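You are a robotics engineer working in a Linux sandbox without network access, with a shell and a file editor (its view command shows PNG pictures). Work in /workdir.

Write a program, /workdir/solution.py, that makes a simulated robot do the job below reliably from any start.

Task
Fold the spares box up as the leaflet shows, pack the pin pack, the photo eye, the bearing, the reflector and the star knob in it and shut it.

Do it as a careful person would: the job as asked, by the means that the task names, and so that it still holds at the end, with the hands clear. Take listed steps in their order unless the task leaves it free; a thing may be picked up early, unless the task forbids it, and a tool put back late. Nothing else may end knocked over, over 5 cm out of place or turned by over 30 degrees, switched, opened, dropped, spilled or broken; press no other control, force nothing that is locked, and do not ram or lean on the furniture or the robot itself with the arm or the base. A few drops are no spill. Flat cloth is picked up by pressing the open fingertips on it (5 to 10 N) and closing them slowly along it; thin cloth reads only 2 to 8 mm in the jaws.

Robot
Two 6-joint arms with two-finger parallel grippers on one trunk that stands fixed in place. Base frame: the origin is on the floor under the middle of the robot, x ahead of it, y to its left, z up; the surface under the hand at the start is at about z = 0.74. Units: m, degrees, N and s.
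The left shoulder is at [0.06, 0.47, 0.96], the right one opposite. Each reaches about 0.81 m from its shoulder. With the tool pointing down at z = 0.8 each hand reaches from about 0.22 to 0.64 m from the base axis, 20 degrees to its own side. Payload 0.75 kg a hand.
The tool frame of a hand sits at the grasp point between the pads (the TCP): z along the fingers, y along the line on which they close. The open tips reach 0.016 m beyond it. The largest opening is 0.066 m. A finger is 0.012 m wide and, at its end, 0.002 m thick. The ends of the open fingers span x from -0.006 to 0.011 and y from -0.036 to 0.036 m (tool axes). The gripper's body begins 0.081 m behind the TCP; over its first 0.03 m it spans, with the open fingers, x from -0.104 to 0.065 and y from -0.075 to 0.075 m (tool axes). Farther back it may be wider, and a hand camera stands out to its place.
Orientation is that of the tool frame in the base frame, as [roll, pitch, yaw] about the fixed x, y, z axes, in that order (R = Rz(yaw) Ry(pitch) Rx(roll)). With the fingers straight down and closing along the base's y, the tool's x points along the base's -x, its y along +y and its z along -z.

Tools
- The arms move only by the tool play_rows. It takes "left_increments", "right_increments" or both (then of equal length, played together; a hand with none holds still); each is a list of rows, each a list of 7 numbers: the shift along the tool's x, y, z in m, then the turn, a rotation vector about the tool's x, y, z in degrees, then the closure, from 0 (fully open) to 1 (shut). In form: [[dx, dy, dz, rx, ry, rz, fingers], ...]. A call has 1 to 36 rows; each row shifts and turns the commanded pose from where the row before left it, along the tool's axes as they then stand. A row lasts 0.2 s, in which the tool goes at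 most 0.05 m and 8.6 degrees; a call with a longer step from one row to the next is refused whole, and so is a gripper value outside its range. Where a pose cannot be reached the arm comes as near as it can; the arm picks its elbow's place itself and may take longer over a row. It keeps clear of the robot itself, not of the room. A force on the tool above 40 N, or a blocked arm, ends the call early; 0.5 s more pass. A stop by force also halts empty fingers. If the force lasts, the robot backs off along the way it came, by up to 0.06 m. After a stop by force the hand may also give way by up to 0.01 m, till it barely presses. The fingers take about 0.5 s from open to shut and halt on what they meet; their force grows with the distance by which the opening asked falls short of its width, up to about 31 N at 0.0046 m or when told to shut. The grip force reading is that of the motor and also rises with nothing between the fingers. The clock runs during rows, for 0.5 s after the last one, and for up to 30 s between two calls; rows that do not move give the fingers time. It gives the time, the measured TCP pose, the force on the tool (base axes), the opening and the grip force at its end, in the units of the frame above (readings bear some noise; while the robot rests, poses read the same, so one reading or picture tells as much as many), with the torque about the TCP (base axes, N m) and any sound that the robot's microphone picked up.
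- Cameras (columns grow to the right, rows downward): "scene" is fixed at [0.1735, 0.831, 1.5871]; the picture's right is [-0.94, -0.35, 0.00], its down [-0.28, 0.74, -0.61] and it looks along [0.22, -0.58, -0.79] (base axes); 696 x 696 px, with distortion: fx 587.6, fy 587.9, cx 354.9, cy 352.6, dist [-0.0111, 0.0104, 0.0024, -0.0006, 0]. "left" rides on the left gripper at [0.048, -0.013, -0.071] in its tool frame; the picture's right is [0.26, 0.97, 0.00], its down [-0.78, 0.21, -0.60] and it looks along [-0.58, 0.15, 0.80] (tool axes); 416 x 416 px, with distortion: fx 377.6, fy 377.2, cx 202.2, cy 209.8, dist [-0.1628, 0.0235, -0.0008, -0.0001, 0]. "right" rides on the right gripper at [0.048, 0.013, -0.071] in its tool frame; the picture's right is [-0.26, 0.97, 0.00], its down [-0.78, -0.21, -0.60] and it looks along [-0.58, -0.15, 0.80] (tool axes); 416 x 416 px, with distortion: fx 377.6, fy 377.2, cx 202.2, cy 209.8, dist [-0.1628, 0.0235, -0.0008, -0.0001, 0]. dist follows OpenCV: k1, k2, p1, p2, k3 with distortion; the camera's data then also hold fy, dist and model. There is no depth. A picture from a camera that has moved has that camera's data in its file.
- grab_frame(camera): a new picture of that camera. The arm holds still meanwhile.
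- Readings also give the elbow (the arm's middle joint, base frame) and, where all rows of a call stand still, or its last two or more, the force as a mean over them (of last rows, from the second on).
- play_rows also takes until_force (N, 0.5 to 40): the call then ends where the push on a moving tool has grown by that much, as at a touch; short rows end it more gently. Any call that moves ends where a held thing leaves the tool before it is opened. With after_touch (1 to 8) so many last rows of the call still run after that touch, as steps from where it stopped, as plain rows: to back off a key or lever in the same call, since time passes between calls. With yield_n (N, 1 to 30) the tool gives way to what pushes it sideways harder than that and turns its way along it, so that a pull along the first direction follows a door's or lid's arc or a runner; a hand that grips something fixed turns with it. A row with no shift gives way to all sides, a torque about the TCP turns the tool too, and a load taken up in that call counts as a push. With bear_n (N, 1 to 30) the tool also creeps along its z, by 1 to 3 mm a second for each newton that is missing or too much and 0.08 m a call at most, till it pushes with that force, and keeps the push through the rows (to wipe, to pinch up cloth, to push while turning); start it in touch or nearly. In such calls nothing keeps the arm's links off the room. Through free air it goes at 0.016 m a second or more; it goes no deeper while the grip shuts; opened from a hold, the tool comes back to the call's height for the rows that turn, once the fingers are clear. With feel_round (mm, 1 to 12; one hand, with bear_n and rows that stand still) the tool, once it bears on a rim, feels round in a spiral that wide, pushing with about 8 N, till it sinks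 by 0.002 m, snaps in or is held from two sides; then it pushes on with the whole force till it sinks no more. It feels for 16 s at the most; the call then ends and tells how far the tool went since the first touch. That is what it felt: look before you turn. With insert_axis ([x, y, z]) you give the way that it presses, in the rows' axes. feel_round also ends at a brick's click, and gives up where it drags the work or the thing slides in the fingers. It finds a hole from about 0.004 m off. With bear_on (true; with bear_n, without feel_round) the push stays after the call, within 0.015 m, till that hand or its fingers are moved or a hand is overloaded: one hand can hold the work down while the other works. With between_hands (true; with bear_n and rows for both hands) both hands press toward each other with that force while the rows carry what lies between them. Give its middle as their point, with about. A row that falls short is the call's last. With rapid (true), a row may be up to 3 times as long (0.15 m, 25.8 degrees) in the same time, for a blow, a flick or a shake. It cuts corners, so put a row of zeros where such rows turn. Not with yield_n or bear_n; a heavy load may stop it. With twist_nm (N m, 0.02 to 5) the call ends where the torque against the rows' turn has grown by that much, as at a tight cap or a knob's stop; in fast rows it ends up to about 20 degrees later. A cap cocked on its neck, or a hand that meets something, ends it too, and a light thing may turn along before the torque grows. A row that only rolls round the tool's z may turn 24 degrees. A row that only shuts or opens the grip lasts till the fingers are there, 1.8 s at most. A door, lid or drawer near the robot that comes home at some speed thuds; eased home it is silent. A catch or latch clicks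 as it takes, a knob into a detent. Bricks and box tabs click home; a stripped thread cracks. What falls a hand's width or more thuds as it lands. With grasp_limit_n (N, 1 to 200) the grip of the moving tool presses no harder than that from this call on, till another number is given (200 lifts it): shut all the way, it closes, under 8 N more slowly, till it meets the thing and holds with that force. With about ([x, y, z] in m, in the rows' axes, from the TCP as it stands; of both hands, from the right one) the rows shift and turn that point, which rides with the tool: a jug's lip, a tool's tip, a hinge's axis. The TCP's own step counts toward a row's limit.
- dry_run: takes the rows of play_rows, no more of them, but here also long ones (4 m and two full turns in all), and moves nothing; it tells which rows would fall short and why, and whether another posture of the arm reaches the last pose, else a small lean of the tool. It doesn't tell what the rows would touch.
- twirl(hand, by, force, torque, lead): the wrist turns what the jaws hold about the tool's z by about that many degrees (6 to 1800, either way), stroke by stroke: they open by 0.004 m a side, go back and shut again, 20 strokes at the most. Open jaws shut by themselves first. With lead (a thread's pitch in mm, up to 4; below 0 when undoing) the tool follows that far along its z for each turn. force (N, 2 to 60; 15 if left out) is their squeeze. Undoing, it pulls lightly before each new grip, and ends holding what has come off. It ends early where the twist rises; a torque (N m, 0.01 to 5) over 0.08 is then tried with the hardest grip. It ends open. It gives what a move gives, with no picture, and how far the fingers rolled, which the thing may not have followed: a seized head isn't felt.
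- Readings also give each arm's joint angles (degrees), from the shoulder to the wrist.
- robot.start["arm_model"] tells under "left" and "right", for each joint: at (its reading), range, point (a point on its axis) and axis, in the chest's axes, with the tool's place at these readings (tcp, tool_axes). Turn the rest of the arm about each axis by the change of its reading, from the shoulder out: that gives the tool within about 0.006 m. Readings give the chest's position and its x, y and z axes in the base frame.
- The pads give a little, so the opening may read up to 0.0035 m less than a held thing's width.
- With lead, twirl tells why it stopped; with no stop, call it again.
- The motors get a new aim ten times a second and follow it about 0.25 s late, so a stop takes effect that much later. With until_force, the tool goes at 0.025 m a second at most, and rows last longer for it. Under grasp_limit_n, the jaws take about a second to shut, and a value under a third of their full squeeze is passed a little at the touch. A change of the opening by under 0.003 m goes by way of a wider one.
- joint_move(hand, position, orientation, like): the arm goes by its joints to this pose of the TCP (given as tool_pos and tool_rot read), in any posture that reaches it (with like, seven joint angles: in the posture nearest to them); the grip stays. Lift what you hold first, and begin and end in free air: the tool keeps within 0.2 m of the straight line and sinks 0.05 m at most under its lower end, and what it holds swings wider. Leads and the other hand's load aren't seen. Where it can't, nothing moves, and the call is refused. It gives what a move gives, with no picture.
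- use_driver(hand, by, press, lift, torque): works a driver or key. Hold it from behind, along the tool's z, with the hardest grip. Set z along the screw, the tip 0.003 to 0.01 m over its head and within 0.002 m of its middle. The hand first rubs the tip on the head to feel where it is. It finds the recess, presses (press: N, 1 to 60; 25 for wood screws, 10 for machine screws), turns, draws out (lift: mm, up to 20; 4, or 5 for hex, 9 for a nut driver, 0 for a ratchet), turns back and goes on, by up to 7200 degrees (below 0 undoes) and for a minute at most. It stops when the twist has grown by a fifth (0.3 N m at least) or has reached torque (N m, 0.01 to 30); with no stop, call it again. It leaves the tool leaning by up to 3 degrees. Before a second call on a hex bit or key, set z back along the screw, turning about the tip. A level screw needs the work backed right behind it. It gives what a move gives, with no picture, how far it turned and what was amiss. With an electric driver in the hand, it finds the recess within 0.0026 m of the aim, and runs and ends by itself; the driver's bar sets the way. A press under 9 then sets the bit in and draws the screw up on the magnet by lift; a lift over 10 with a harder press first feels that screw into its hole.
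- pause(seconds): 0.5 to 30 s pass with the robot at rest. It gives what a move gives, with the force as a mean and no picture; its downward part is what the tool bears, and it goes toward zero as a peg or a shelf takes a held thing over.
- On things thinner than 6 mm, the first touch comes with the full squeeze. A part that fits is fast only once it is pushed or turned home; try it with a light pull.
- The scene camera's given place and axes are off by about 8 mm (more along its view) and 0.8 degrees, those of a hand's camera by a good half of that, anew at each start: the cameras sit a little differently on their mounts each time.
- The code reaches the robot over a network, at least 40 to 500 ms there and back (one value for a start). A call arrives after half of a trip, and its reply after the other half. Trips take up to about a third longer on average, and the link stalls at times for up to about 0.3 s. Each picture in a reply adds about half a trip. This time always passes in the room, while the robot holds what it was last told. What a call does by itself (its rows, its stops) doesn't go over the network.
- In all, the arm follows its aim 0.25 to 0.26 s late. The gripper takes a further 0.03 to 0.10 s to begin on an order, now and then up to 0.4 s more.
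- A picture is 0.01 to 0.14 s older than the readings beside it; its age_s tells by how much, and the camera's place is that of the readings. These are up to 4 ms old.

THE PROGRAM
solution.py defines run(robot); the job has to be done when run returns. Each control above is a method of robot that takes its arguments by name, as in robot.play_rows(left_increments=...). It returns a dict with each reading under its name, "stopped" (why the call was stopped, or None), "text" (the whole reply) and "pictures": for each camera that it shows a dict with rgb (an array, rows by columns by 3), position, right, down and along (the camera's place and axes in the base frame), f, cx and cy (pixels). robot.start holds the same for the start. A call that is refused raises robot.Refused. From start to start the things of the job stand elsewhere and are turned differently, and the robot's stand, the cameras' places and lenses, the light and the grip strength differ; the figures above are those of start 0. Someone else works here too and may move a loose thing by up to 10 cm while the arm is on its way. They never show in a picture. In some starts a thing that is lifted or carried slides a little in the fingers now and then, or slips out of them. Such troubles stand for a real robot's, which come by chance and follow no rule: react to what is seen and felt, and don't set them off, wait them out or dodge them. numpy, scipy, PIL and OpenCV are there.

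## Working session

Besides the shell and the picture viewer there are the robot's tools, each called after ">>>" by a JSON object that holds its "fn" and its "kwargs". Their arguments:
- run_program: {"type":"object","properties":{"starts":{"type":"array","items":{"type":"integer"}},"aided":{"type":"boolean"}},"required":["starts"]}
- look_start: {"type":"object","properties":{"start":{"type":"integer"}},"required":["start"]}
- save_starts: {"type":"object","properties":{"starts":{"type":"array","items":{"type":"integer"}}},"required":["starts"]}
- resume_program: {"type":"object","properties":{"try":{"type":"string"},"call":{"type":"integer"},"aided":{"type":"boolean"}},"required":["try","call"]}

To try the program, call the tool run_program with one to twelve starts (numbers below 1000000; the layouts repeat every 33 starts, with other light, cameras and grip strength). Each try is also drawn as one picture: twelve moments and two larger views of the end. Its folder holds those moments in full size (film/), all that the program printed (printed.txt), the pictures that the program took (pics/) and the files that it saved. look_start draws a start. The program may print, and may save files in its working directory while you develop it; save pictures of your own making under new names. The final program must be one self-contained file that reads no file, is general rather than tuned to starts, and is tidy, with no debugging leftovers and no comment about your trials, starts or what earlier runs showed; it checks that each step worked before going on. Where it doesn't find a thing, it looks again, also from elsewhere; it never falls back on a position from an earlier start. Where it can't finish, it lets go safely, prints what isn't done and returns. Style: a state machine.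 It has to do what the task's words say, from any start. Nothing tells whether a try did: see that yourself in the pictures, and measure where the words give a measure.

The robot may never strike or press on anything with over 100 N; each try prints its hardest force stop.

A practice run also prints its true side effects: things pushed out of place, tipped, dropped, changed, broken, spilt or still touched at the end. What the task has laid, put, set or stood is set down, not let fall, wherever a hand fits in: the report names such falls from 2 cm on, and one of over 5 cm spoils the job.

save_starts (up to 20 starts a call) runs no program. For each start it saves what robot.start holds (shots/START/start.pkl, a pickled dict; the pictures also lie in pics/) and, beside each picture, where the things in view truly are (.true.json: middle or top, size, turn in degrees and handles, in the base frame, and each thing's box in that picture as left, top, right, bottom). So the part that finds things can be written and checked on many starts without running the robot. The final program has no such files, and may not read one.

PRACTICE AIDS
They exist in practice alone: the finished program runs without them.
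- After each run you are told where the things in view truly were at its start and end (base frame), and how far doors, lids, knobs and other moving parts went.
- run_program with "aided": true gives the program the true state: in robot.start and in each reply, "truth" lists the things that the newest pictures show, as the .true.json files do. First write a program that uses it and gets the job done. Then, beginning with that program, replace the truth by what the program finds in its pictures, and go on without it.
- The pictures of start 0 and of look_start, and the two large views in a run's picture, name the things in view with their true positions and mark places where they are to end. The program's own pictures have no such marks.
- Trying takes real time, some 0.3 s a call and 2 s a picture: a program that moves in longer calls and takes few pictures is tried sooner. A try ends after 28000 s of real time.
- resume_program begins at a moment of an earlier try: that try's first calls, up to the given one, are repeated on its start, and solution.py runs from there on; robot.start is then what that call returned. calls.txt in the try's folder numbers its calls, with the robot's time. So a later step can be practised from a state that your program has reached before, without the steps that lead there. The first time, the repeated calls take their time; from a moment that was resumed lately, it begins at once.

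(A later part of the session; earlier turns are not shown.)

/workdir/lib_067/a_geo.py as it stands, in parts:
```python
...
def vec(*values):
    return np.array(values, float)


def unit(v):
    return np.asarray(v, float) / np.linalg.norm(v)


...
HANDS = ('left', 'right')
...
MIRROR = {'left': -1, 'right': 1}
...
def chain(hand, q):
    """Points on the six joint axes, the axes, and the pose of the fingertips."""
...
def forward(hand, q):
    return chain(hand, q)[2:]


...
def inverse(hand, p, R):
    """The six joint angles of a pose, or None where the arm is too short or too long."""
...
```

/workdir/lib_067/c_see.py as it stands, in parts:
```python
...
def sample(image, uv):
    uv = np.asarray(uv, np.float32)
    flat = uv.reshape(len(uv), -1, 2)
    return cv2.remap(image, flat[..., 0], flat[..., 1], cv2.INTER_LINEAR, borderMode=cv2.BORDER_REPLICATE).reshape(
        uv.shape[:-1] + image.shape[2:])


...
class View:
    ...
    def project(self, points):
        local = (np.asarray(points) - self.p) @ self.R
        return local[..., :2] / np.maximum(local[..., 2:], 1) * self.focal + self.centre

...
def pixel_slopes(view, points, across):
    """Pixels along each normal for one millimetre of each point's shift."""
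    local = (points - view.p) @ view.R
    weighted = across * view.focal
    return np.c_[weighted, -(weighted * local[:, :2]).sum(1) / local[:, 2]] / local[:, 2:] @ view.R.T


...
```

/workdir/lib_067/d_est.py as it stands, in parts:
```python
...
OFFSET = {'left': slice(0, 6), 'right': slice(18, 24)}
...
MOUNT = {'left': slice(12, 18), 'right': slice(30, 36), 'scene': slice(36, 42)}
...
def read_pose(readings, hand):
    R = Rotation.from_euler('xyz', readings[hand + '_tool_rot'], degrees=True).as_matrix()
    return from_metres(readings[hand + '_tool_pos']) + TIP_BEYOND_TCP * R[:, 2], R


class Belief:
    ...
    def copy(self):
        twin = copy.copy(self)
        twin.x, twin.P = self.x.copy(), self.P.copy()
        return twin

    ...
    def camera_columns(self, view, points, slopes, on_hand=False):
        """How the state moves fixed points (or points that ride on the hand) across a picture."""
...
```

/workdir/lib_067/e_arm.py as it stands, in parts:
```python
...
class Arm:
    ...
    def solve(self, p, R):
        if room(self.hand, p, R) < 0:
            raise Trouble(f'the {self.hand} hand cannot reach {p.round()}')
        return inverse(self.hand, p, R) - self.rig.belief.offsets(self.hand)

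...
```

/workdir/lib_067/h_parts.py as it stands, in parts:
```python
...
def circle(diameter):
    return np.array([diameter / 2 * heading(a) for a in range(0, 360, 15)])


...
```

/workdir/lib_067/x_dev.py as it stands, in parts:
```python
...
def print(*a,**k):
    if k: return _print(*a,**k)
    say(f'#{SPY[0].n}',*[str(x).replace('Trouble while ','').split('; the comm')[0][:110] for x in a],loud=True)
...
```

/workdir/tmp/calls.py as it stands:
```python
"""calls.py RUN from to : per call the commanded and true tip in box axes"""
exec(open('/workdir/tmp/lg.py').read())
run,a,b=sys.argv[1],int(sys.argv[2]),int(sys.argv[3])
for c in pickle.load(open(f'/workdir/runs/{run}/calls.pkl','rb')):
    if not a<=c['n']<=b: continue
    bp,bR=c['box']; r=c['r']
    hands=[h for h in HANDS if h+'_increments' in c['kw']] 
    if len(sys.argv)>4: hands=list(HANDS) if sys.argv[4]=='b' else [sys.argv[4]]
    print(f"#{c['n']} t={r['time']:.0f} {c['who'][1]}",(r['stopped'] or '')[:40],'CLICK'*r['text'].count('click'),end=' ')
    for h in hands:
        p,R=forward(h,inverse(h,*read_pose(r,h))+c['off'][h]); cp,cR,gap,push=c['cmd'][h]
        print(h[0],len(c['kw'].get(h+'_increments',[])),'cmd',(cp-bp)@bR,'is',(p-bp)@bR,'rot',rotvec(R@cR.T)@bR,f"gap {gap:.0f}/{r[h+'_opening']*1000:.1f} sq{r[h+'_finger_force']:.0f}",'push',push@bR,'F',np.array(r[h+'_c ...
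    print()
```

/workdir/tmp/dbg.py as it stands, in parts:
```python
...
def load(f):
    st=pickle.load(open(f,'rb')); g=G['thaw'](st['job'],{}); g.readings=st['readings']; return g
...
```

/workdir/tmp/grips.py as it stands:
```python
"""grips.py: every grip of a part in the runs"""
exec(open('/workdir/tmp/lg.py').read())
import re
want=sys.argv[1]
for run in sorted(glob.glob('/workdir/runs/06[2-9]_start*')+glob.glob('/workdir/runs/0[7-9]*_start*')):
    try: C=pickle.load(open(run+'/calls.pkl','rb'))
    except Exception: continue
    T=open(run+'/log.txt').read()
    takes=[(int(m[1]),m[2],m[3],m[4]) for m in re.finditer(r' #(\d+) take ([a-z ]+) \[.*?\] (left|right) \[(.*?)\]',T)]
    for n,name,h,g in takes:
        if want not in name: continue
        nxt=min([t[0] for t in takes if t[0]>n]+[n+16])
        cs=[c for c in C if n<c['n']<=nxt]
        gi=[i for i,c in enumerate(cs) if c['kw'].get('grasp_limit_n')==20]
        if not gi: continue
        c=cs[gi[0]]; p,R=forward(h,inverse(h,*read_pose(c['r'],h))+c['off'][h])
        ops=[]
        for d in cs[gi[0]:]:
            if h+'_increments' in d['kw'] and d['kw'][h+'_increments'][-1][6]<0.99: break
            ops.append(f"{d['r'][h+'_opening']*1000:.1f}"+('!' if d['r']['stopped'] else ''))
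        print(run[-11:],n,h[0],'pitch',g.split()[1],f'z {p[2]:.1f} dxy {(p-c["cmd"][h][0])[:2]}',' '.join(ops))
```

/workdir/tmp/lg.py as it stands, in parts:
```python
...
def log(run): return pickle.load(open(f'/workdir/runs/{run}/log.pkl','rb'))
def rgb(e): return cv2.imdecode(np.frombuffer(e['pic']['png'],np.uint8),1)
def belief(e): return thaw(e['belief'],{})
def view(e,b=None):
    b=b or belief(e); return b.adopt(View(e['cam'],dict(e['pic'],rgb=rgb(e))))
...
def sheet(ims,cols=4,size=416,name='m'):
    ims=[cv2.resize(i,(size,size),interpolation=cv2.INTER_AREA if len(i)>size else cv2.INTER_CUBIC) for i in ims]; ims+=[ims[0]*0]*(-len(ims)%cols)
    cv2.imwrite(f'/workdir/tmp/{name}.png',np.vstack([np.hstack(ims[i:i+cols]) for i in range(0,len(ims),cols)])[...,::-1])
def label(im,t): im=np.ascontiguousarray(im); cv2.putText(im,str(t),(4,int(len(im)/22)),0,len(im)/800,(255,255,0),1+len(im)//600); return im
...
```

```bash
cd /workdir; for p in pin photo bearing reflector; do echo == $p; python tmp/grips.py $p > /tmp/gr.txt; wc -l < /tmp/gr.txt; python - <<'E'
for l in open('/tmp/gr.txt'):
    o=[float(x.rstrip('!')) for x in l.split(']')[1].split()]
    if '!' in l or max(o)-min(o)>1 or o[0]<20: print(l.rstrip())
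E
done; python tmp/calls.py 067_start41 655 665 right | cut -c1-170;  python tmp/calls.py 067_start45 716 726 right | cut -c1-170
```

```text
== pin
58
063_start10 18 r pitch 5. z 5.2 dxy [ 0.7 -2.1] 29.3 29.3 29.3 29.3 27.8
063_start14 125 r pitch 24. z 11.0 dxy [1.7 3.4] 29.7 29.7 29.5 29.5 28.2
063_start16 297 r pitch 15. z 13.2 dxy [ 3.9 -1.1] 31.2 29.3 29.3 29.3 27.4
066_start29 275 r pitch 15. z 8.8 dxy [-2.4 -0.4] 29.2 29.0 29.0 29.0 27.6
066_start33 147 r pitch 24. z 13.8 dxy [3.5 1. ] 30.8 29.2 29.2 29.2 27.4
066_start49 158 r pitch 15. z 10.7 dxy [ 2.2 -2.4] 30.8 28.9 28.9 28.9 27.3
067_start42 168 l pitch 24. z 11.6 dxy [ 4.6 -2.6] 29.6 28.8 28.8 28.8 27.2
067_start43 131 r pitch 5. z 7.4 dxy [-1.9  0.5] 29.6 29.2 29.2 29.2 27.5
067_start46 512 r pitch 5. z 6.2 dxy [-0.4  1. ] 27.4 0.0! 0.0 0.0
== photo
60
062_start27 166 r pitch 15. z 7.5 dxy [-1.5  1. ] 31.3 31.3 31.3 31.3 29.8
062_start28 195 r pitch 15. z 7.7 dxy [-0.2  1.6] 0.0 0.0 0.0
/062_start9 240 r pitch 5. z 10.0 dxy [-0.5  1. ] 33.1 31.5 31.5 31.5 29.2
066_start17 152 r pitch 24. z 12.0 dxy [1.6 2.1] 31.5 31.5 31.5 31.5 29.4
066_start25 173 r pitch 24. z 4.4 dxy [0.5 0.7] 0.0 0.0 0.0
066_start25 183 r pitch 24. z 11.0 dxy [2.2 0.6] 31.1 31.0 31.0 31.0 29.2
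066_start29 231 r pitch 15. z 8.8 dxy [0.6 0.3] 0.0 0.0 0.0
067_start45 214 r pitch 33. z 16.2 dxy [2.6 1.5] 31.2 30.8 30.8 30.6 29.2
== bearing
48
/064_start3 436 r pitch 15. z 4.0 dxy [-0.5  0.7] 0.0 0.0 0.0
066_start48 19 r pitch 15. z 2.3 dxy [ 0.1 -2.9] 38.2 19.1
== reflector
66
066_start33 170 l pitch 24. z 9.9 dxy [ 3.6 -1.9] 0.0 0.0 0.0
066_start48 41 r pitch 15. z 6.4 dxy [-2.5  0.6] 37.0 37.0 35.9 35.9 35.7
067_start45 98 r pitch 5. z 7.0 dxy [-3.6  2.2] 36.6 36.6 36.6 36.6 35.2
#655 t=1427 tuck   r 13 cmd [ -0.  -65.4  97.4] is [  0.4 -65.8  94.5] rot [-0.1 -0.2 -0.3] gap 39/40.0 sq0 push [-0. -0. -2.] F [ 5.8 10.6 -2.1] T [-1. -0. -1.] | 
#656 t=1428 insist   r 2 cmd [ -0.  -65.4  97.4] is [  0.  -66.2  96.1] rot [-0.1 -0.2 -0.3] gap 39/40.0 sq0 push [-1.7 -1.7  1.2] F [ 4.6  8.5 -3.5] T [ 1. -1. -0.] | 
#657 t=1430 tuck   r 0 cmd [ -0.  -65.4  97.4] is [  0.  -66.4  96.3] rot [-0.1 -0.2 -0.3] gap 39/40.0 sq0 push [-1.7 -1.7  1.2] F [ 4.7  7.9 -3.2] T [ 1. -1. -0.] | 
#658 t=1433 tuck   r 10 cmd [ -0.  -42.2  82.5] is [ -1.9 -40.9  81.9] rot [ 0.1 -0.6  0.5] gap 39/39.9 sq0 push [ 0.  4. -3.] F [-5.2 -8.   3.4] T [-2. -0.  1.] | 
#659 t=1434 insist   r 2 cmd [ -0.  -42.2  82.5] is [ -2.8 -39.2  81.2] rot [ 0.1 -0.5  0.5] gap 39/39.9 sq0 push [ 0.2  3.3 -2.4] F [-5.1 -7.2  3.5] T [-1.  1.  0.] | 
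#660 t=1436 tuck   r 8 cmd [  0.  -49.   61.2] is [ -1.8 -42.7  64.5] rot [ 0.9 -0.7  0.4] gap 38/39.6 sq0 push [ 0.2  3.3 -2.4] F [-5.3 -6.4  3.8] T [ 0. -0.  0.] | 
#661 t=1438 tuck   r 5 cmd [ -0.  -55.1  57.8] is [  0.7 -59.1  53.4] rot [-0.3  0.1 -0.6] gap 46/45.7 sq0 push [-0. -0. -4.] F [-5.1 -9.   3.3] T [1. 0. 1.] | 
#662 t=1440 tuck   r 5 cmd [  0.  -61.5  49. ] is [  1.2 -60.4  54.8] rot [ 1.2 -0.6 -0.5] gap 57/56.9 sq0 push [-0. -0. -8.] F [-5.1 -6.7 14.8] T [5. 2. 1.] | 
#663 t=1451 tuck   r 0 cmd [  0.  -61.5  49. ] is [  1.4 -60.3  54.8] rot [ 1.1 -0.6 -0.6] gap 57/56.5 sq0 push [-0. -0. -8.] F [-3.7 -3.8 13.6] T [5. 2. 1.] | 
#664 t=1453 tuck   r 9 cmd [  0.1 -61.6 119. ] is [  0.4 -62.1 118.1] rot [ 0.1 -0.4 -0.1] gap 57/57.1 sq0 push [0. 0. 0.] F [-0.7  0.1 -5. ] T [ 1. -0.  0.] | 
#665 t=1456 tuck   r 0 cmd [  0.4 -62.1 118.1] is [  0.8 -61.5 119.2] rot [ 0.1 -0.1  0. ] gap 57/57.1 sq0 push [0. 0. 0.] F [ 1.1 -0.1 -4.2] T [ 1. -0.  1.] | 
#716 t=1508 tuck   r 12 cmd [  0.  -63.8  94.6] is [  0.6 -62.   91.4] rot [-0.2  0.1 -0. ] gap 40/40.0 sq0 push [-0.  0. -2.] F [ 5.9  9.5 -2.8] T [-0. -0. -1.] | 
#717 t=1510 insist   r 3 cmd [  0.  -63.8  94.6] is [  0.6 -62.7  93.8] rot [ 0.1  0.1 -0.1] gap 40/40.0 sq0 push [-3.4 -3.9  3. ] F [ 6.3 10.3 -3.4] T [ 1. -1. -1.] | 
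#718 t=1511 tuck   r 0 cmd [  0.  -63.8  94.6] is [  0.5 -63.1  93.9] rot [ 0.1  0.1 -0.1] gap 40/40.0 sq0 push [-3.4 -3.9  3. ] F [ 6.5  9.  -2.6] T [ 1. -0. -0.] | 
#719 t=1514 tuck   r 9 cmd [ -0.  -42.2  82.5] is [  0.6 -44.3  80.4] rot [-0.3  0.3  0.1] gap 39/40.4 sq2 push [-0.  4. -3.] F [ -5.4 -10.5   4.1] T [-2.  1. -0.] | 
#720 t=1515 insist   r 2 cmd [ -0.  -42.2  82.5] is [  0.6 -41.7  81.5] rot [0.1 0.2 0.1] gap 39/40.4 sq2 push [-0.4  4.2 -1.7] F [ -4.9 -10.    3.3] T [-2.  1.  0.] | 
#721 t=1517 tuck   r 8 cmd [  0.  -49.   61.2] is [ -0.6 -42.7  66.1] rot [ 1.  -0.4  0.4] gap 38/40.4 sq2 push [-0.4  4.2 -1.7] F [-4.2 -9.7  4.7] T [ 2. -0.  0.] | 
#722 t=1519 tuck   r 5 cmd [  0.  -55.1  57.8] is [ -1.4 -54.5  53.5] rot [-0.4  0.3 -0.1] gap 46/45.6 sq0 push [-0.  0. -4.] F [-2.8 -3.   2.9] T [-1.  1. -0.] | 
#723 t=1520 tuck   r 5 cmd [ -0.  -61.5  49. ] is [ -1.6 -60.4  47. ] rot [ 0.3  0.2 -0. ] gap 57/57.6 sq0 push [-0.  0. -8.] F [-4.2 -7.1  7.1] T [4. 1. 0.] | 
#724 t=1531 tuck   r 0 cmd [ -0.  -61.5  49. ] is [ -1.6 -60.4  47. ] rot [ 0.2  0.2 -0.1] gap 57/57.2 sq0 push [-0.  0. -8.] F [-2.2 -3.5  8.4] T [3. 1. 1.] | 
#725 t=1534 tuck   r 9 cmd [ -0.1 -61.5 119. ] is [ -0.4 -59.  118.8] rot [0.1 0.1 0.2] gap 57/57.4 sq0 push [0. 0. 0.] F [-1.6 -0.4 -5. ] T [ 0. -1. -0.] | 
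#726 t=1536 tuck   r 0 cmd [ -0.4 -59.  118.8] is [ -0.5 -58.9 119.7] rot [ 0.  -0.1 -0.1] gap 57/57.4 sq0 push [0. 0. 0.] F [-0.4 -0.4 -4.7] T [ 1. -1. -0.] | 
```

```bash
cd /workdir; cut -c1-190 runs/067_start46/log.txt | grep -v knack | grep -v WRONG | awk '/#587 stow/{f=1} f' | head -n 60;  python tmp/calls.py 067_start46 589 612 right | cut -c1-170; python tmp/calls.py 067_start47 509 520 left | cut -c1-170
```

```text
 #587 stow star knob [530.2 -83. ] right [39.5 15.   0. ] 90 15
 #587 take star knob [530.2 -83. ] right [39.5 15.   0. ]
   spot star knob r True [529.3 -76. ] err [12.7 -8. ]  z12 tilt0
   MSG#594 stopped in row 7 (right hand): the held thing left the tool; the commanded pose is now the measured one
#594 packing the parts: stopped in row 7 (right hand): the held thing left the tool
#594 t=1215 [1697s cpu 67] recover
  #599 look s 271/4 err[10.6 -4.4] 1.1 wing-=90(96) 
#599 t=1230 [1712s cpu 69] pack
 #599 stow star knob [506.9 -52.3] right [-16.9  15.    0. ] 90 15
 #599 take star knob [506.9 -52.3] right [-16.9  15.    0. ]
   spot star knob r False [506.9 -52.3] err [ 65.1 -10.7]  z12 tilt0
   spot star knob r True [562.3 -53.7] err [ 9.7 -9.3]  z12 tilt0
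 #604 stow star knob [562.3 -53.7] right [69.7 33.   0. ] 90 21
 #604 take star knob [562.3 -53.7] right [69.7 33.   0. ]
   spot star knob r True [558.2 -65.7] err [13.8  2.7]  z12 tilt0
#609 packing the parts: the star knob is not rightly in the fingers
#609 t=1257 [1735s cpu 69] recover
  #614 look s 274/4 err[11.1 -4. ] 1.4 wing-=91(96) 
#614 t=1272 [1750s cpu 70] pack
 #614 stow star knob [563.  -42.3] right [70.4 33.   0. ] 90 21
 #614 take star knob [563.  -42.3] right [70.4 33.   0. ]
   spot star knob r True [558.6 -48. ] err [15.4  4. ]  z12 tilt0
#620 packing the parts: the star knob is not rightly in the fingers
#620 t=1291 [1764s cpu 70] recover
  #625 look s 275/2 err[11.3 -4.3] 1.7 wing-=91(96) 
#625 t=1306 [1778s cpu 71] pack
 #625 stow star knob [565.3 -35.7] right [70.7 33.   0. ] 90 21
 #625 take star knob [565.3 -35.7] right [70.7 33.   0. ]
   spot star knob r True [561.4 -40.6] err [14.6  3.6]  z12 tilt0
#631 packing the parts: the star knob is not rightly in the fingers
#631 t=1325 [1794s cpu 71] recover
  #636 look s 191/78 err[  9.3 -17.3] 2.9 flap=71(57) wing-=91(96) 
#636 t=1341 [1810s cpu 73] pack
 #636 stow star knob [567.9 -32.7] right [40.7 24.   0. ] 90 21
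 #636 take star knob [567.9 -32.7] right [40.7 24.   0. ]
   spot star knob r True [563.8 -26.7] err [15.2 -7.3]  z12 tilt0
#642 packing the parts: the star knob is not rightly in the fingers
#642 t=1360 [1826s cpu 73] recover
  #647 look s 283/1 err[11.  -5.8] 1.8 flap=61(57) wing-=91(96) 
#647 t=1376 [1841s cpu 74] pack
 #647 stow star knob [579.1 -17.2] right [41.1 33.   0. ] 90 21
 #647 take star knob [579.1 -17.2] right [41.1 33.   0. ]
   spot star knob r True [571.6 -12.3] err [18.4 -6.7]  z12 tilt0
#653 packing the parts: the star knob is not rightly in the fingers
#653 Not done: packing the parts, shutting the lid.
END #657 t=1411 real 1871s cpu 74s pack {'survey': 1, 'calibrate': 2, 'make_room': 1, 'fold_sides': 12, 'clear_stand': 3, 'fold_front_ears': 6, 'lift_front': 3, 'roll_front': 2, 'fold_back_e
#590 t=1208 take   r 3 cmd [139.5 -76.2  40.4] is [139.6 -77.9  39.1] rot [-0.3  0.3 -0.1] gap 60/60.1 sq0 push [0. 0. 0.] F [-10.1  -9.6   2.7] T [1. 0. 0.] | 
#591 t=1210 take   r 5 cmd [139.5 -76.2   6.4] is [139.8 -75.8   6.2] rot [-0.1 -0.2 -0.1] gap 60/59.7 sq0 push [0. 0. 0.] F [-5.6 -6.7  5.6] T [-0.  2.  1.] | 
#592 t=1212 take   r 4 cmd [139.5 -76.2   6.4] is [138.9 -74.9   4. ] rot [0.1 0.1 0. ] gap 0/35.3 sq19 push [0. 0. 0.] F [-5.5 -5.   3.1] T [ 1. -0. -1.] | 
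#593 t=1213 take   r 3 cmd [139.5 -76.2  28.4] is [138.1 -75.3  26. ] rot [-0.1  0.3  0. ] gap 0/35.3 sq19 push [0. 0. 0.] F [ 0.8 -0.9 -5.6] T [ 1. -1. -1.] | 
#594 t=1215 travel stopped in row 7 (right hand): the held   r 16 cmd [-4.1 36.9 69.3] is [117.2 -52.4  71.5] rot [ -0.2  -0.1 -42.2] gap 0/0.0 sq18 push [0. 0. 0.] F [-2
#595 t=1216 withdraw   r 4 cmd [117.2 -52.4  71.5] is [118.2 -53.4  71.2] rot [-0.   0.  -0.2] gap 0/0.0 sq18 push [0. 0. 0.] F [-0.7 -0.7 -0.7] T [ 0. -0.  1.] | 
#596 t=1218 withdraw   r 6 cmd [111.  -59.1 150.3] is [112.4 -61.6 146.4] rot [-0.3 -0.  -0.2] gap 0/0.0 sq18 push [0. 0. 0.] F [ 0.3  0.4 -4.7] T [ 0. -0.  1.] | 
#597 t=1226 travel   r 36 cmd [-220.2 -845.8  229.8] is [-221.1 -843.7  227.9] rot [ 0.3 -0.2 -0.3] gap 66/66.0 sq0 push [0. 0. 0.] F [ 2.6 -8.3  1.6] T [ 0. -0.  1.] | 
#598 t=1230 travel   r 16 cmd [-515.7 -652.   224. ] is [-514.8 -649.6  222. ] rot [ 0.4 -0.4 -0.2] gap 66/66.0 sq0 push [0. 0. 0.] F [-5.  -5.3  1.5] T [-1.  1.  1.] | 
#600 t=1240 travel   r 36 cmd [ 193.4 -535.4  158.8] is [ 190.9 -532.3  155.7] rot [0.1 0.4 0. ] gap 66/66.0 sq0 push [0. 0. 0.] F [-12.3  -0.9  -2. ] T [ 0. -1.  1.] | 
#601 t=1244 travel   r 17 cmd [ 73.5 -39.2  57.7] is [ 66.9 -37.8  53.7] rot [-0.2  0.4  0.3] gap 66/66.0 sq0 push [0. 0. 0.] F [2.  1.8 3.2] T [-0.  1.  0.] | 
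#603 t=1248 travel   r 15 cmd [  2.6 -89.9 195.1] is [  5.3 -92.1 195. ] rot [-0.1 -0.2 -0.6] gap 66/66.0 sq0 push [0. 0. 0.] F [ 1.7  1.7 -3.8] T [ 1. -1. -0.] | 
#605 t=1251 travel   r 13 cmd [ 154.7 -110.6   42. ] is [ 156.2 -112.3   47.1] rot [-0.2  0.1  0.5] gap 66/66.0 sq0 push [0. 0. 0.] F [0.9 0.6 3.2] T [-1.  1.  0.] | 
#607 t=1253 take   r 3 cmd [171.1 -64.7  41.9] is [169.2 -62.9  40.5] rot [-0.2  0.1  0. ] gap 60/60.1 sq0 push [0. 0. 0.] F [-10.   -7.8   2.3] T [ 1. -1. -0.] | 
#608 t=1254 take   r 5 cmd [171.1 -64.7   7.9] is [171.8 -64.3   7.8] rot [0.4 0.  0.1] gap 60/60.1 sq0 push [0. 0. 0.] F [-11.8  -6.9   4.3] T [-1.  1.  0.] | 
#609 t=1257 take   r 4 cmd [171.1 -64.7   7.9] is [174.1 -64.3   7.8] rot [ 0.2 -0.2  0. ] gap 0/0.0 sq10 push [0. 0. 0.] F [-5.6 -3.6  2. ] T [-0. -0.  1.] | 
#610 t=1259 withdraw   r 4 cmd [171.1 -64.7   7.9] is [174.3 -64.3   7.8] rot [ 0.2 -0.2  0. ] gap 0/0.0 sq10 push [0. 0. 0.] F [-5.2 -3.3  2. ] T [-1. -0.  0.] | 
#611 t=1261 withdraw   r 6 cmd [164.8 -82.6  82.3] is [166.  -82.4  82.5] rot [ 0.1 -0.1 -0.1] gap 0/0.0 sq10 push [0. 0. 0.] F [ 2.4  1.2 -4.7] T [0. 0. 0.] | 
#612 t=1269 travel   r 36 cmd [-261.  -851.3  219.3] is [-260.5 -849.4  215.2] rot [ 0.6 -0.2  0.1] gap 66/65.7 sq0 push [0. 0. 0.] F [-0.  -8.8  0.4] T [-1. -0.  0.] | 
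#509 t=1212 travel   l 16 cmd [226.  239.9  57.6] is [227.8 242.   58.2] rot [ 0.2 -0.1  0.1] gap 66/65.9 sq0 push [0. 0. 0.] F [ 0.8 -0.1  3. ] T [ 1.  1. -1.] | 
#511 t=1214 take   l 3 cmd [271.  215.9  40.3] is [268.6 211.9  38.9] rot [-0.1  0.4 -0.1] gap 60/60.1 sq0 push [0. 0. 0.] F [-12.1   7.    1.6] T [ 0. -1. -1.] | 
#512 t=1216 take   l 6 cmd [271.  215.9   6.3] is [270.3 217.5   5.1] rot [ 0.1 -0.2 -0.3] gap 60/60.1 sq0 push [0. 0. 0.] F [-3.   2.   2.7] T [0. 1. 0.] | 
#513 t=1219 take   l 4 cmd [271.  215.9   6.3] is [270.1 217.8   4.2] rot [ 0.2 -0.  -0.5] gap 0/36.7 sq18 push [0. 0. 0.] F [-8.4  4.9  4. ] T [-0. -1.  1.] | 
#514 t=1221 take   l 3 cmd [271.  215.9  28.3] is [269.3 218.4  26.6] rot [ 0.4  0.3 -0.5] gap 0/36.7 sq18 push [0. 0. 0.] F [ 0.6  0.  -5.3] T [-0. -1. -1.] | 
#515 t=1225 travel   l 16 cmd [-4.  37.  69.3] is [-1.9 33.3 70.5] rot [-0.3 -0.7  0.2] gap 0/35.5 sq18 push [0. 0. 0.] F [ 0.1 -2.   2.3] T [1. 0. 1.] | 
#518 t=1228 stow   l 1 cmd [-4.  37.  61.3] is [-2.7 36.8 61.4] rot [-0.1 -0.1  0.1] gap 0/35.5 sq18 push [0. 0. 0.] F [-0.5 -1.6  3. ] T [1. 0. 1.] | 
#519 t=1231 set_down stopped in row 5 (left hand): the held t  l 5 cmd [-4.  37.  21.3] is [-4.6 39.7 20.1] rot [ 0.4  0.2 -0.2] gap 0/12.1 sq0 push [0. 0. 0.] F [-0.5  1
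#520 t=1233 withdraw   l 4 cmd [-4.6 39.7 20.1] is [-2.8 38.9 21. ] rot [-0.1 -0.3  0.4] gap 24/24.2 sq0 push [0. 0. 0.] F [ 1.9 -3.1 -1.1] T [ 0.  1. -0.] | 
```

```bash
cd /workdir; cat > tmp/tucks.py <<'E'
exec(open('/workdir/tmp/lg.py').read())
import re
for run in sorted(glob.glob('/workdir/runs/0[4-9]*_start*')):
    try: T=open(run+'/log.txt').read()
    except Exception: continue
    ns=[int(m[1]) for m in re.finditer(r' #(\d+) tuck',T)]
    if not ns: continue
    try: L=pickle.load(open(run+'/log.pkl','rb')); C=pickle.load(open(run+'/calls.pkl','rb'))
    except Exception: continue
    for n in ns:
        a=[e for e in L if e['n']<=n]; b=[e for e in L if e['n']>n+8]
        f=lambda e:' '.join(f"{k}={e['fold'][k]:.0f}" for k in ('back','lid','flap','wing-','wing+'))
        sq=[f"{c['r']['right_finger_force']:.0f}" for c in C if n<c['n']<n+14 and c['who'][1] in('tuck','insist')]
        print(run[-11:],n,f(a[-1]) if a else '','->',f(b[1] if len(b)>1 else b[0]) if b else '',' '.join(sq))
E
python tmp/tucks.py; cat > tmp/pinz.py <<'E'
exec(open('/workdir/tmp/lg.py').read())
for run in sorted(glob.glob('/workdir/runs/067_start*')):
    C=pickle.load(open(run+'/calls.pkl','rb')); o=[]
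    for c in C:
        if c['who'][1] in('work','hold'):
            for h in HANDS:
                if h+'_increments' in c['kw'] and c['cmd'][h][3][2]<-15:
                    p,R=forward(h,inverse(h,*read_pose(c['r'],h))+c['off'][h]); g=c['r'][h+'_opening']*500
                    o.append(f"{h[0] if h=='right' else ''}{'H' if c['who'][1]=='hold' else ''}{min(p[2]+g*R[2,1],p[2]-g*R[2,1])-6*abs(R[2,0])-3:.1f}")
    print(run[-2:],' '.join(o))
E
python tmp/pinz.py
```

```text
/063_start2 840 back=0 lid=-0 flap=-0 wing-=96 wing+=73 ->  
/063_start4 714 back=44 lid=4 flap=51 wing-=96 wing+=97 -> back=96 lid=52 flap=-1 wing-=96 wing+=97 0 23 24 25 23 25 26 3 0 0 0
/063_start4 740 back=96 lid=45 flap=-0 wing-=96 wing+=97 -> back=96 lid=46 flap=-0 wing-=96 wing+=97 
/063_start4 755 back=96 lid=46 flap=-0 wing-=96 wing+=97 ->  
/063_start6 704 back=44 lid=5 flap=48 wing-=97 wing+=96 -> back=85 lid=64 flap=-1 wing-=94 wing+=94 0 29 28 28 24 26 26 4 0 0 0
/064_start3 505 back=42 lid=2 flap=46 wing-=94 wing+=98 -> back=91 lid=94 flap=86 wing-=94 wing+=98 0 0 0 0 1 1 3 0 1 0 0
065_start10 535 back=43 lid=6 flap=51 wing-=95 wing+=98 -> back=88 lid=91 flap=88 wing-=95 wing+=98 0 0 0 0 2 2 5 1 0 0 0
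066_start25 588 back=42 lid=3 flap=49 wing-=94 wing+=98 -> back=91 lid=94 flap=86 wing-=94 wing+=98 0 0 0 0 2 2 3 0 0 0 0
066_start32 670 back=42 lid=2 flap=46 wing-=96 wing+=98 -> back=88 lid=92 flap=88 wing-=96 wing+=98 0 0 0 1 2 2 2 1 0 0 0
066_start33 604 back=43 lid=4 flap=48 wing-=96 wing+=98 -> back=88 lid=94 flap=86 wing-=96 wing+=98 0 0 0 0 2 1 2 0 1 0 0
066_start34 611 back=40 lid=3 flap=51 wing-=97 wing+=98 -> back=91 lid=94 flap=85 wing-=97 wing+=98 0 0 0 1 2 2 0 0 0 0 0
066_start38 583 back=42 lid=5 flap=44 wing-=98 wing+=98 -> back=88 lid=94 flap=86 wing-=98 wing+=98 0 0 1 0 2 2 2 1 0 0 0
066_start48 615 back=43 lid=5 flap=52 wing-=97 wing+=98 -> back=88 lid=94 flap=86 wing-=97 wing+=98 0 0 0 0 2 2 3 0 1 0 0
067_start35 610 back=41 lid=1 flap=53 wing-=97 wing+=98 -> back=89 lid=93 flap=87 wing-=97 wing+=98 0 0 0 0 2 2 2 1 0 0 0
067_start39 679 back=42 lid=3 flap=54 wing-=101 wing+=97 -> back=88 lid=94 flap=86 wing-=101 wing+=97 0 1 0 0 2 2 3 0 0 0 0
067_start41 651 back=40 lid=2 flap=38 wing-=93 wing+=97 -> back=91 lid=65 flap=24 wing-=92 wing+=97 0 0 0 0 0 0 0 0 0 0 0
067_start42 570 back=42 lid=2 flap=52 wing-=97 wing+=98 -> back=91 lid=94 flap=86 wing-=97 wing+=98 0 0 0 0 2 1 2 0 0 0 0
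067_start45 712 back=42 lid=6 flap=51 wing-=97 wing+=99 -> back=88 lid=94 flap=86 wing-=97 wing+=98 0 0 0 0 2 2 2 0 0 0 0
35 -2.7 -1.9 -1.7 -0.5 -1.9 -1.6 -1.7 -2.3 -0.6 H-0.5 r-2.5 H-0.4 rH-0.3 -2.4 -2.9 -2.7 -2.5 -2.8 -2.5 -1.6 -0.5 -2.5 -1.7 -1.6 -0.9 -3.2 -2.1 rH-0.6
36 -2.9 -2.7 -2.1 -2.0 -1.1 -1.1 -2.4 -1.7 -1.9 -2.3 -0.7 H-0.1 r-3.5 H0.1 rH-1.6 -2.6 -2.0 -0.7 -2.5 -2.6 -1.6 -1.6 -0.5 -0.6 -3.3 -2.4 rH-1.1
37 -2.0 -2.1 -1.5 -1.5 0.2 -0.9 -0.9 -0.8 0.2 H-1.1 r-4.2 H-0.9 rH-2.2 -2.7 -2.8 -1.5 -1.2 -0.1 -2.1 -1.1 -1.2 -0.5 -2.5 -2.0 rH-2.1
39 -2.9 -2.5 -2.4 -2.5 -0.9 -1.4 -1.2 -2.9 -2.9 -1.9 -2.4 -1.4 -1.3 H-0.0 r-4.4 H0.5 rH-1.0 -2.9 -2.1 -2.3 -1.4 -0.9 -1.4 -0.8 -1.5 -1.3 -1.4 -1.3 -3.2 -2.6 -2.4 -1.3 -3.3 -3.0 -2.8 rH-1.7 rH-1.7
40 -2.7 -2.2 -2.0 -1.7 -0.7 -0.5 -0.8 -1.0 -1.0 -1.1 -2.9 -2.0 -1.5 -2.5 -0.6 -0.7 H0.2 H0.7
41 -2.5 -2.7 -2.4 -2.6 -1.3 -1.7 -0.3 -2.7 -1.5 -1.7 -2.5 -1.1 -1.4 -1.1 -0.9 H-1.0 r-4.3 H-0.6 rH-1.5 -2.7 -3.1 -2.0 -1.9 -0.9 -3.6 -2.6 -2.6 -0.9 -3.4 -2.1 rH-2.0
42 -3.2 -2.5 -1.8 -2.1 -0.8 -2.6 -2.9 -2.9 -1.9 -1.9 -1.4 -1.2 H-0.9 r-0.1 r-3.2 r-3.4 H-0.5 rH-1.4 -2.6 -3.1 -2.3 -0.9 -2.9 -2.1 -0.9 -3.5 -2.5 rH-1.5
43 -2.0 -1.3 -1.9 -0.6 -1.9 -2.4 -1.2 -1.8 -0.5
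44 -1.3 -1.4 -1.6 -1.1 -1.3 -0.3 -2.6 -2.5 -1.5 -1.5 -0.2 -0.1 -0.2 1.0 -0.3 -0.1 H-0.1 r-3.8 H-0.5 rH-1.7 rH-1.7 rH-1.7 rH-1.7 rH-1.8 rH-1.9
45 -3.4 -3.5 -1.9 -2.5 -2.4 -0.8 -1.3 -2.6 -1.9 -1.6 -2.1 -0.5 -0.7 H0.8 H0.3 H0.1 H0.6 H0.3 H0.2 H0.3 H0.2 r-3.5 H0.3 rH-0.6 -2.4 -2.6 -1.9 -2.0 -1.2 -3.0 -2.4 -2.1 -1.3 -3.3 -3.3 rH-0.5
46 -3.4 -3.5 -2.7 -2.3 -1.2 -2.1 -1.5 -0.8 -0.9 -1.1 -0.2 H0.0 r-7.9 r-8.2 H-0.9 rH-7.0 -2.7 -2.1 -2.0 -1.0 -3.0 -1.8 -2.2 -1.2 -3.7 -2.4 -2.6 rH-7.2 rH-7.9
47 -1.8 -1.6 -1.2 -1.1 0.5 -0.9 -0.5 -0.3 -0.6 0.3 H-0.0 r-4.1 H0.7 rH-1.9 -2.6 -1.7 -1.4 -0.0 -1.7 -0.8 -0.9 0.2 -2.5 -1.7 rH-2.2
```

```bash
cd /workdir; cat > tmp/mount.py <<'E'
exec(open('/workdir/tmp/lg.py').read())
for run in sys.argv[1:]:
    L=log(run); b=belief(L[-1]); o=''
    for h in HANDS:
        s=np.sqrt(np.diag(b.P)); o+=f" {h[0]} mount {b.x[MOUNT[h]]} sd {s[MOUNT[h]][:3]} off {b.x[OFFSET[h]]}"
    print(run[-2:],o)
E
python tmp/mount.py 067_start{35,36,37,39,41,42,44,45,46,47}
cat > tmp/tips.py <<'E'
exec(open('/workdir/tmp/lg.py').read())
ims=[]
for run in sys.argv[2:]:
    L=[e for e in log(run) if e['cam']==sys.argv[1] and e['last'][e['cam']+'_opening']>0.063]
    for e in (L[0],L[len(L)//2]):
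        b=belief(L[-1]); v=view(e,b); p,R=v.chain[2:]; m=-MIRROR[v.camera]; op=e['last'][e['cam']+'_opening']*1000
        im=v.rgb.copy()
        for uv in v.project(np.array([p + R @ vec(7.5, side * m * (op / 2 + 1), 0) for side in (-1, 1)])): cv2.circle(im,tuple(uv.round().astype(int)),2,(0,255,0),-1)
        ims.append(label(im,f"{run[-2:]} {e['n']}"))
sheet(ims,cols=4)
E
python tmp/tips.py right 067_start{46,45,41,47}
```

```text
35  l mount [-0.9 -3.3 -5.4 -0.2  0.4 -0.1] sd [0.2 0.3 0.2] off [-1.6 -0.2  0.4  0.9  0.7 -0.8] r mount [ 0.5  0.5 -1.5 -0.1 -0.5  0.2] sd [0.2 0.2 0.2] off [-0.7 -0.  -0.4  4.3 -2.3  0.3]
36  l mount [-1.1  2.  -1.6  0.4 -0.  -0.5] sd [0.2 0.2 0.2] off [-0.6 -0.2  0.4  1.3 -0.4 -3.7] r mount [-2.2  2.1  0.   0.1  0.6  0.2] sd [0.2 0.2 0.2] off [ 0.2  0.5 -0.8 -0.2 -0.4 -1.4]
37  l mount [ 1.8  1.1 -6.3 -0.4  0.3  0.2] sd [0.2 0.3 0.2] off [ 0.6 -0.3  0.5 -0.2 -1.9 -1.5] r mount [-3.6  4.5  4.4  0.1  0.4  0.2] sd [0.2 0.2 0.2] off [-0.3  0.6 -0.7  0.4  0.3 -0.2]
39  l mount [-4.9  2.5  7.1 -0.3  0.4  0.1] sd [0.2 0.2 0.1] off [ 0.8  0.2  0.1 -2.3  0.1 -1.2] r mount [-2.  -4.8  0.4 -0.6  0.1  0.3] sd [0.2 0.3 0.2] off [-0.   0.3 -0.2  0.4  1.4 -0.7]
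41  l mount [ 9.2 -5.6 -9.8  0.2 -0.  -0.6] sd [0.2 0.3 0.2] off [-0.2 -0.   0.4 -1.   2.  -3. ] r mount [-8.6 -0.6  3.2 -0.5  0.1  0.2] sd [0.2 0.2 0.2] off [-0.8  0.3 -0.5  3.6  1.   0.8]
42  l mount [ 4.8 -0.8 -5.7  0.1  0.3 -0.3] sd [0.2 0.3 0.2] off [-1.2 -0.2  0.5  3.4  0.   1.1] r mount [ 4.5  5.2 -5.   0.2 -0.2  0. ] sd [0.2 0.3 0.3] off [-0.2 -0.1  0.2  1.8 -0.2 -1.4]
44  l mount [ 6.8 -6.9 -9.8  0.  -0.1  0.6] sd [0.2 0.3 0.2] off [-1.7 -0.7  0.8  4.9 -0.4  2.9] r mount [ 3.7  3.5 -5.  -0.3 -0.3 -0. ] sd [0.3 0.3 0.3] off [-0.8  0.1 -0.1  1.6  1.6  0.5]
45  l mount [-4.3  2.6  0.4 -0.2 -0.   0.1] sd [0.2 0.2 0.1] off [-0.2  0.1  0.4 -1.2  1.2 -0.4] r mount [-5.7  0.1  3.8 -0.2  0.  -0.4] sd [0.2 0.2 0.2] off [-0.1  0.2 -0.3  2.2  0.   1.6]
46  l mount [ 3.9  0.3 -6.9  0.1 -0.  -0.6] sd [0.2 0.2 0.2] off [ 1.3 -0.1  0.5 -3.3  2.6  4. ] r mount [  4.1   8.3 -10.2  -0.4   0.4   0.2] sd [0.4 0.4 0.6] off [ 0.6  0.9 -0.3  0.6  0.1  3. ]
47  l mount [-0.1 -0.2 -3.5  0.1  0.2  0. ] sd [0.2 0.2 0.2] off [-0.1 -0.1  0.3  1.9 -2.1 -0.4] r mount [ 2.2  6.2 -5.1 -0.3 -0.  -0. ] sd [0.2 0.3 0.3] off [-0.4  0.2 -0.1  0.5  0.3  2. ]
```

View /workdir/tmp/m.png

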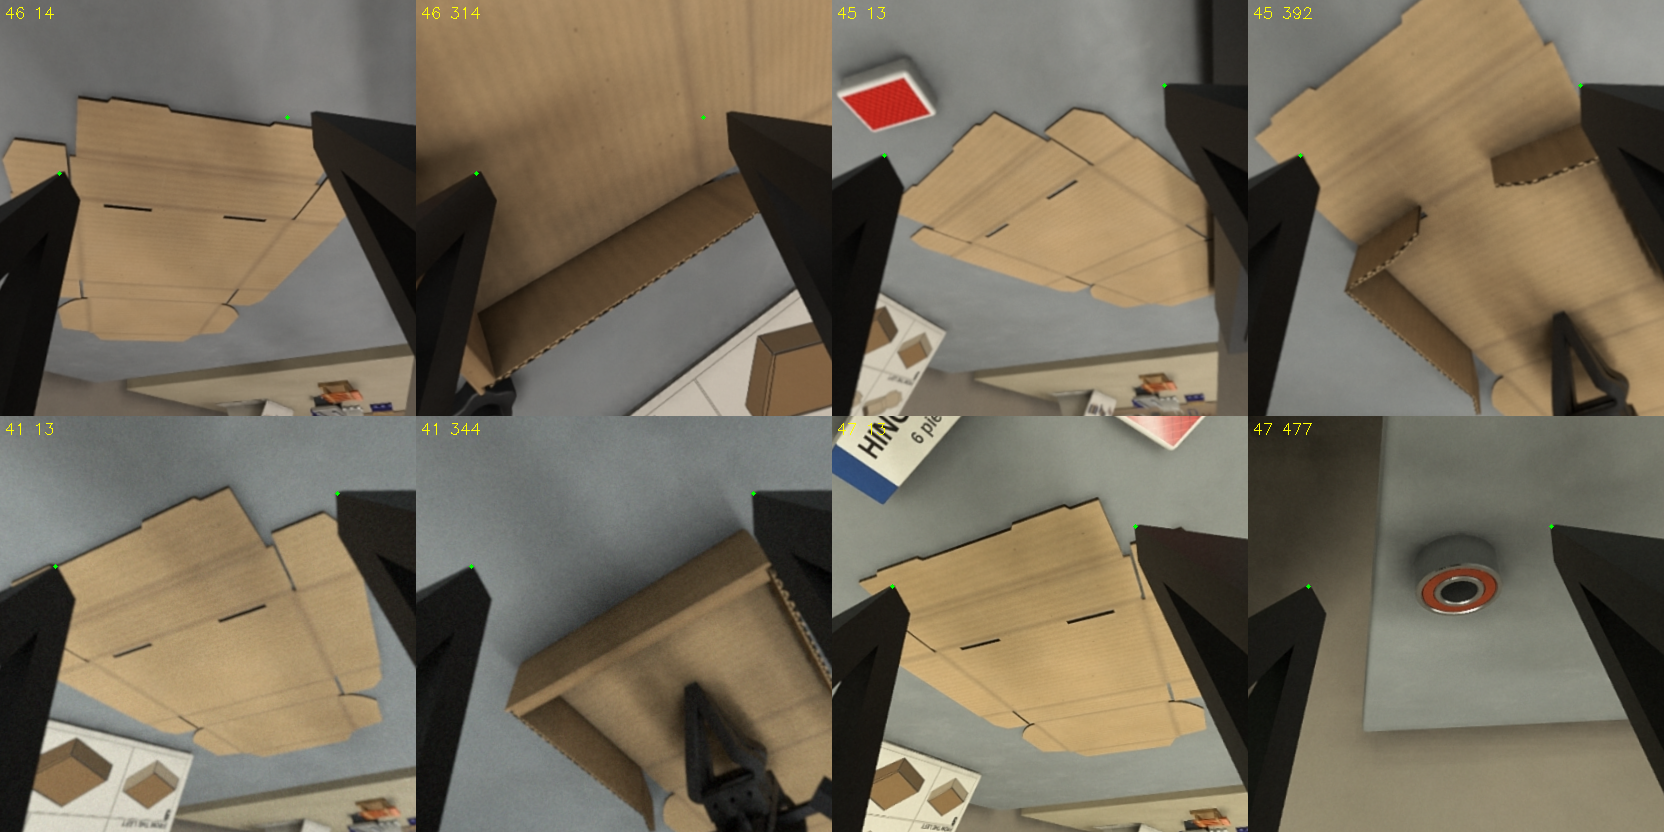

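```bash
cd /workdir; cat > tmp/tips2.py <<'E'
exec(open('/workdir/tmp/lg.py').read())
def detect(self,view,opening):
    p, R = view.chain[2:]
    m = -MIRROR[view.camera]
    corners = np.array([p + R @ vec(7.5, side * m * (opening / 2 + 1), 0) for side in (-1, 1)])
    window = np.stack(np.meshgrid(*[np.arange(-55, 55, 0.5)] * 2), -1)
    misses = []
    for uv, way in zip(view.project(corners), (unit((0.8 * m, -0.6)), unit((-0.15 * m, -1)))):
        light = sample(view.soft.sum(2), window + uv)
        _, labels, stats, _ = cv2.connectedComponentsWithStats((light < np.percentile(light, [3, 60]).mean()).astype(np.uint8))
        if len(stats) < 2: return None
        finger = window[labels == 1 + stats[1:, cv2.CC_STAT_AREA].argmax()]
        misses.append(finger[finger @ way > (finger @ way).max() - 0.4].mean(0))
    points, across = np.repeat(corners, 2, 0), np.tile(np.eye(2), (2, 1))
    J = self.camera_columns(view, points, pixel_slopes(view, points, across), on_hand=True)
    miss = np.ravel(misses)
    return view.project(corners).ravel()+miss,miss,miss @ np.linalg.solve(J @ self.P @ J.T + np.eye(4) * 6, miss)
for run in sys.argv[2:]:
    L=[e for e in log(run) if e['cam']==sys.argv[1] and e['last'][e['cam']+'_opening']>0.063]
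    for e in L[:14]:
        b=belief(e); v=view(e,b); print(run[-2:],e['n'],round(e['last'][e['cam']+'_opening']*1000,1),*detect(b,v,e['last'][e['cam']+'_opening']*1000))
E
python tmp/tips2.py right 067_start46 067_start47; python - <<'E'
import json,glob
E
```

```text
46 14 66.0 [274.3 121.3  63.5 171.8] [-55.   14.2  -6.2   2.3] 19.500997123446687
46 16 66.0 [229.4 112.3  62.6 171.5] [-55.   -6.8   0.5  -1. ] 384.07166854517527
46 18 66.0 [278.4 117.   62.6 171.8] [-6.5 -1.2  0.8 -1.5] 5.83357937811427
46 24 66.0 [310.8 112.7  62.4 171.7] [27.  -5.2  1.2 -1. ] 103.90437491933565
46 26 66.0 [310.7 112.7  62.4 171.7] [26.9 -5.2  1.2 -1. ] 102.98022855871261
46 169 66.0 [311.1 112.9  62.5 171.7] [27.2 -5.   1.8 -1. ] 105.58386982441948
46 180 66.0 [311.1 112.4  62.5 171.7] [27.2 -5.5  1.8 -1. ] 106.05057339852398
46 191 66.0 [311.1 112.9  62.5 171.7] [27.2 -5.   1.8 -1. ] 105.33415055798422
46 202 66.0 [228.9 101.6  62.5 171.7] [-55.  -16.2   1.8  -1. ] 457.78869416948555
46 229 66.0 [310.8 112.9  62.5 171.8] [26.8 -5.   1.8 -1. ] 102.86500907725735
46 237 66.0 [237.7 170.1  62.5 171.8] [-46.3  52.2   1.8  -1. ] 683.940066751293
46 240 66.0 [311.1 112.8  62.  147.3] [ 26.7  -5.    1.9 -25.8] 193.5415361758012
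46 247 66.0 [259.4 172.3  62.5 171.6] [-25.   54.5   2.5  -1.5] 508.40703949781147
46 252 66.0 [311.2 112.5   6.9 122.1] [ 26.4  -5.2 -52.6 -51.2] 846.5481694878847
47 13 65.9 [302.4 110.4  60.6 169.8] [-33.2   7.5 -13.2   3. ] 4.177862490897096
47 15 65.9 [302.9 110.3  60.5 169.8] [-2.3  0.5 -0.2  0. ] 0.6537756590949292
47 17 65.9 [249.5 108.6  61.2 169.7] [-55.   -1.2   0.5  -0.2] 400.69609832073286
47 149 65.9 [303.1 110.3  60.2 169.6] [-1.9  0.7  0.2 -0.5] 0.602024195693798
47 160 65.9 [302.7 110.3  60.9 169.7] [-1.8  0.5  0.9 -0.4] 0.6044738783003671
47 184 65.9 [302.4 110.4  61.1 169.6] [-1.7  0.5  0.9 -0.4] 0.5803515174831306
47 186 65.9 [302.7 110.4  61.3 169.7] [-1.2  0.5  1.  -0.2] 0.4019580102295765
47 188 65.9 [302.5 110.3  61.5 169.6] [-1.1  0.2  1.  -0.2] 0.36435979036884986
47 213 65.9 [302.5 110.3  61.3 169.5] [-1.   0.2  0.7 -0.3] 0.24954798740072232
47 220 65.9 [248.8 155.5  60.8 169.8] [-54.8  45.5   0.2   0. ] 789.520232123116
47 223 65.9 [302.4 110.5  61.5 157.4] [ -1.3   0.5   1.  -12.5] 24.831627087429997
47 230 65.9 [250.2 164.5  61.1 169.6] [-53.5  54.5   0.7  -0.3] 907.8362851108204
47 235 65.9 [302.1 110.5  27.2 114.9] [ -1.7   0.5 -33.2 -55. ] 643.8228503601948
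47 237 65.9 [302.  110.5  61.1 169.5] [-1.8  0.5  0.6 -0.4] 0.59776190078026
```

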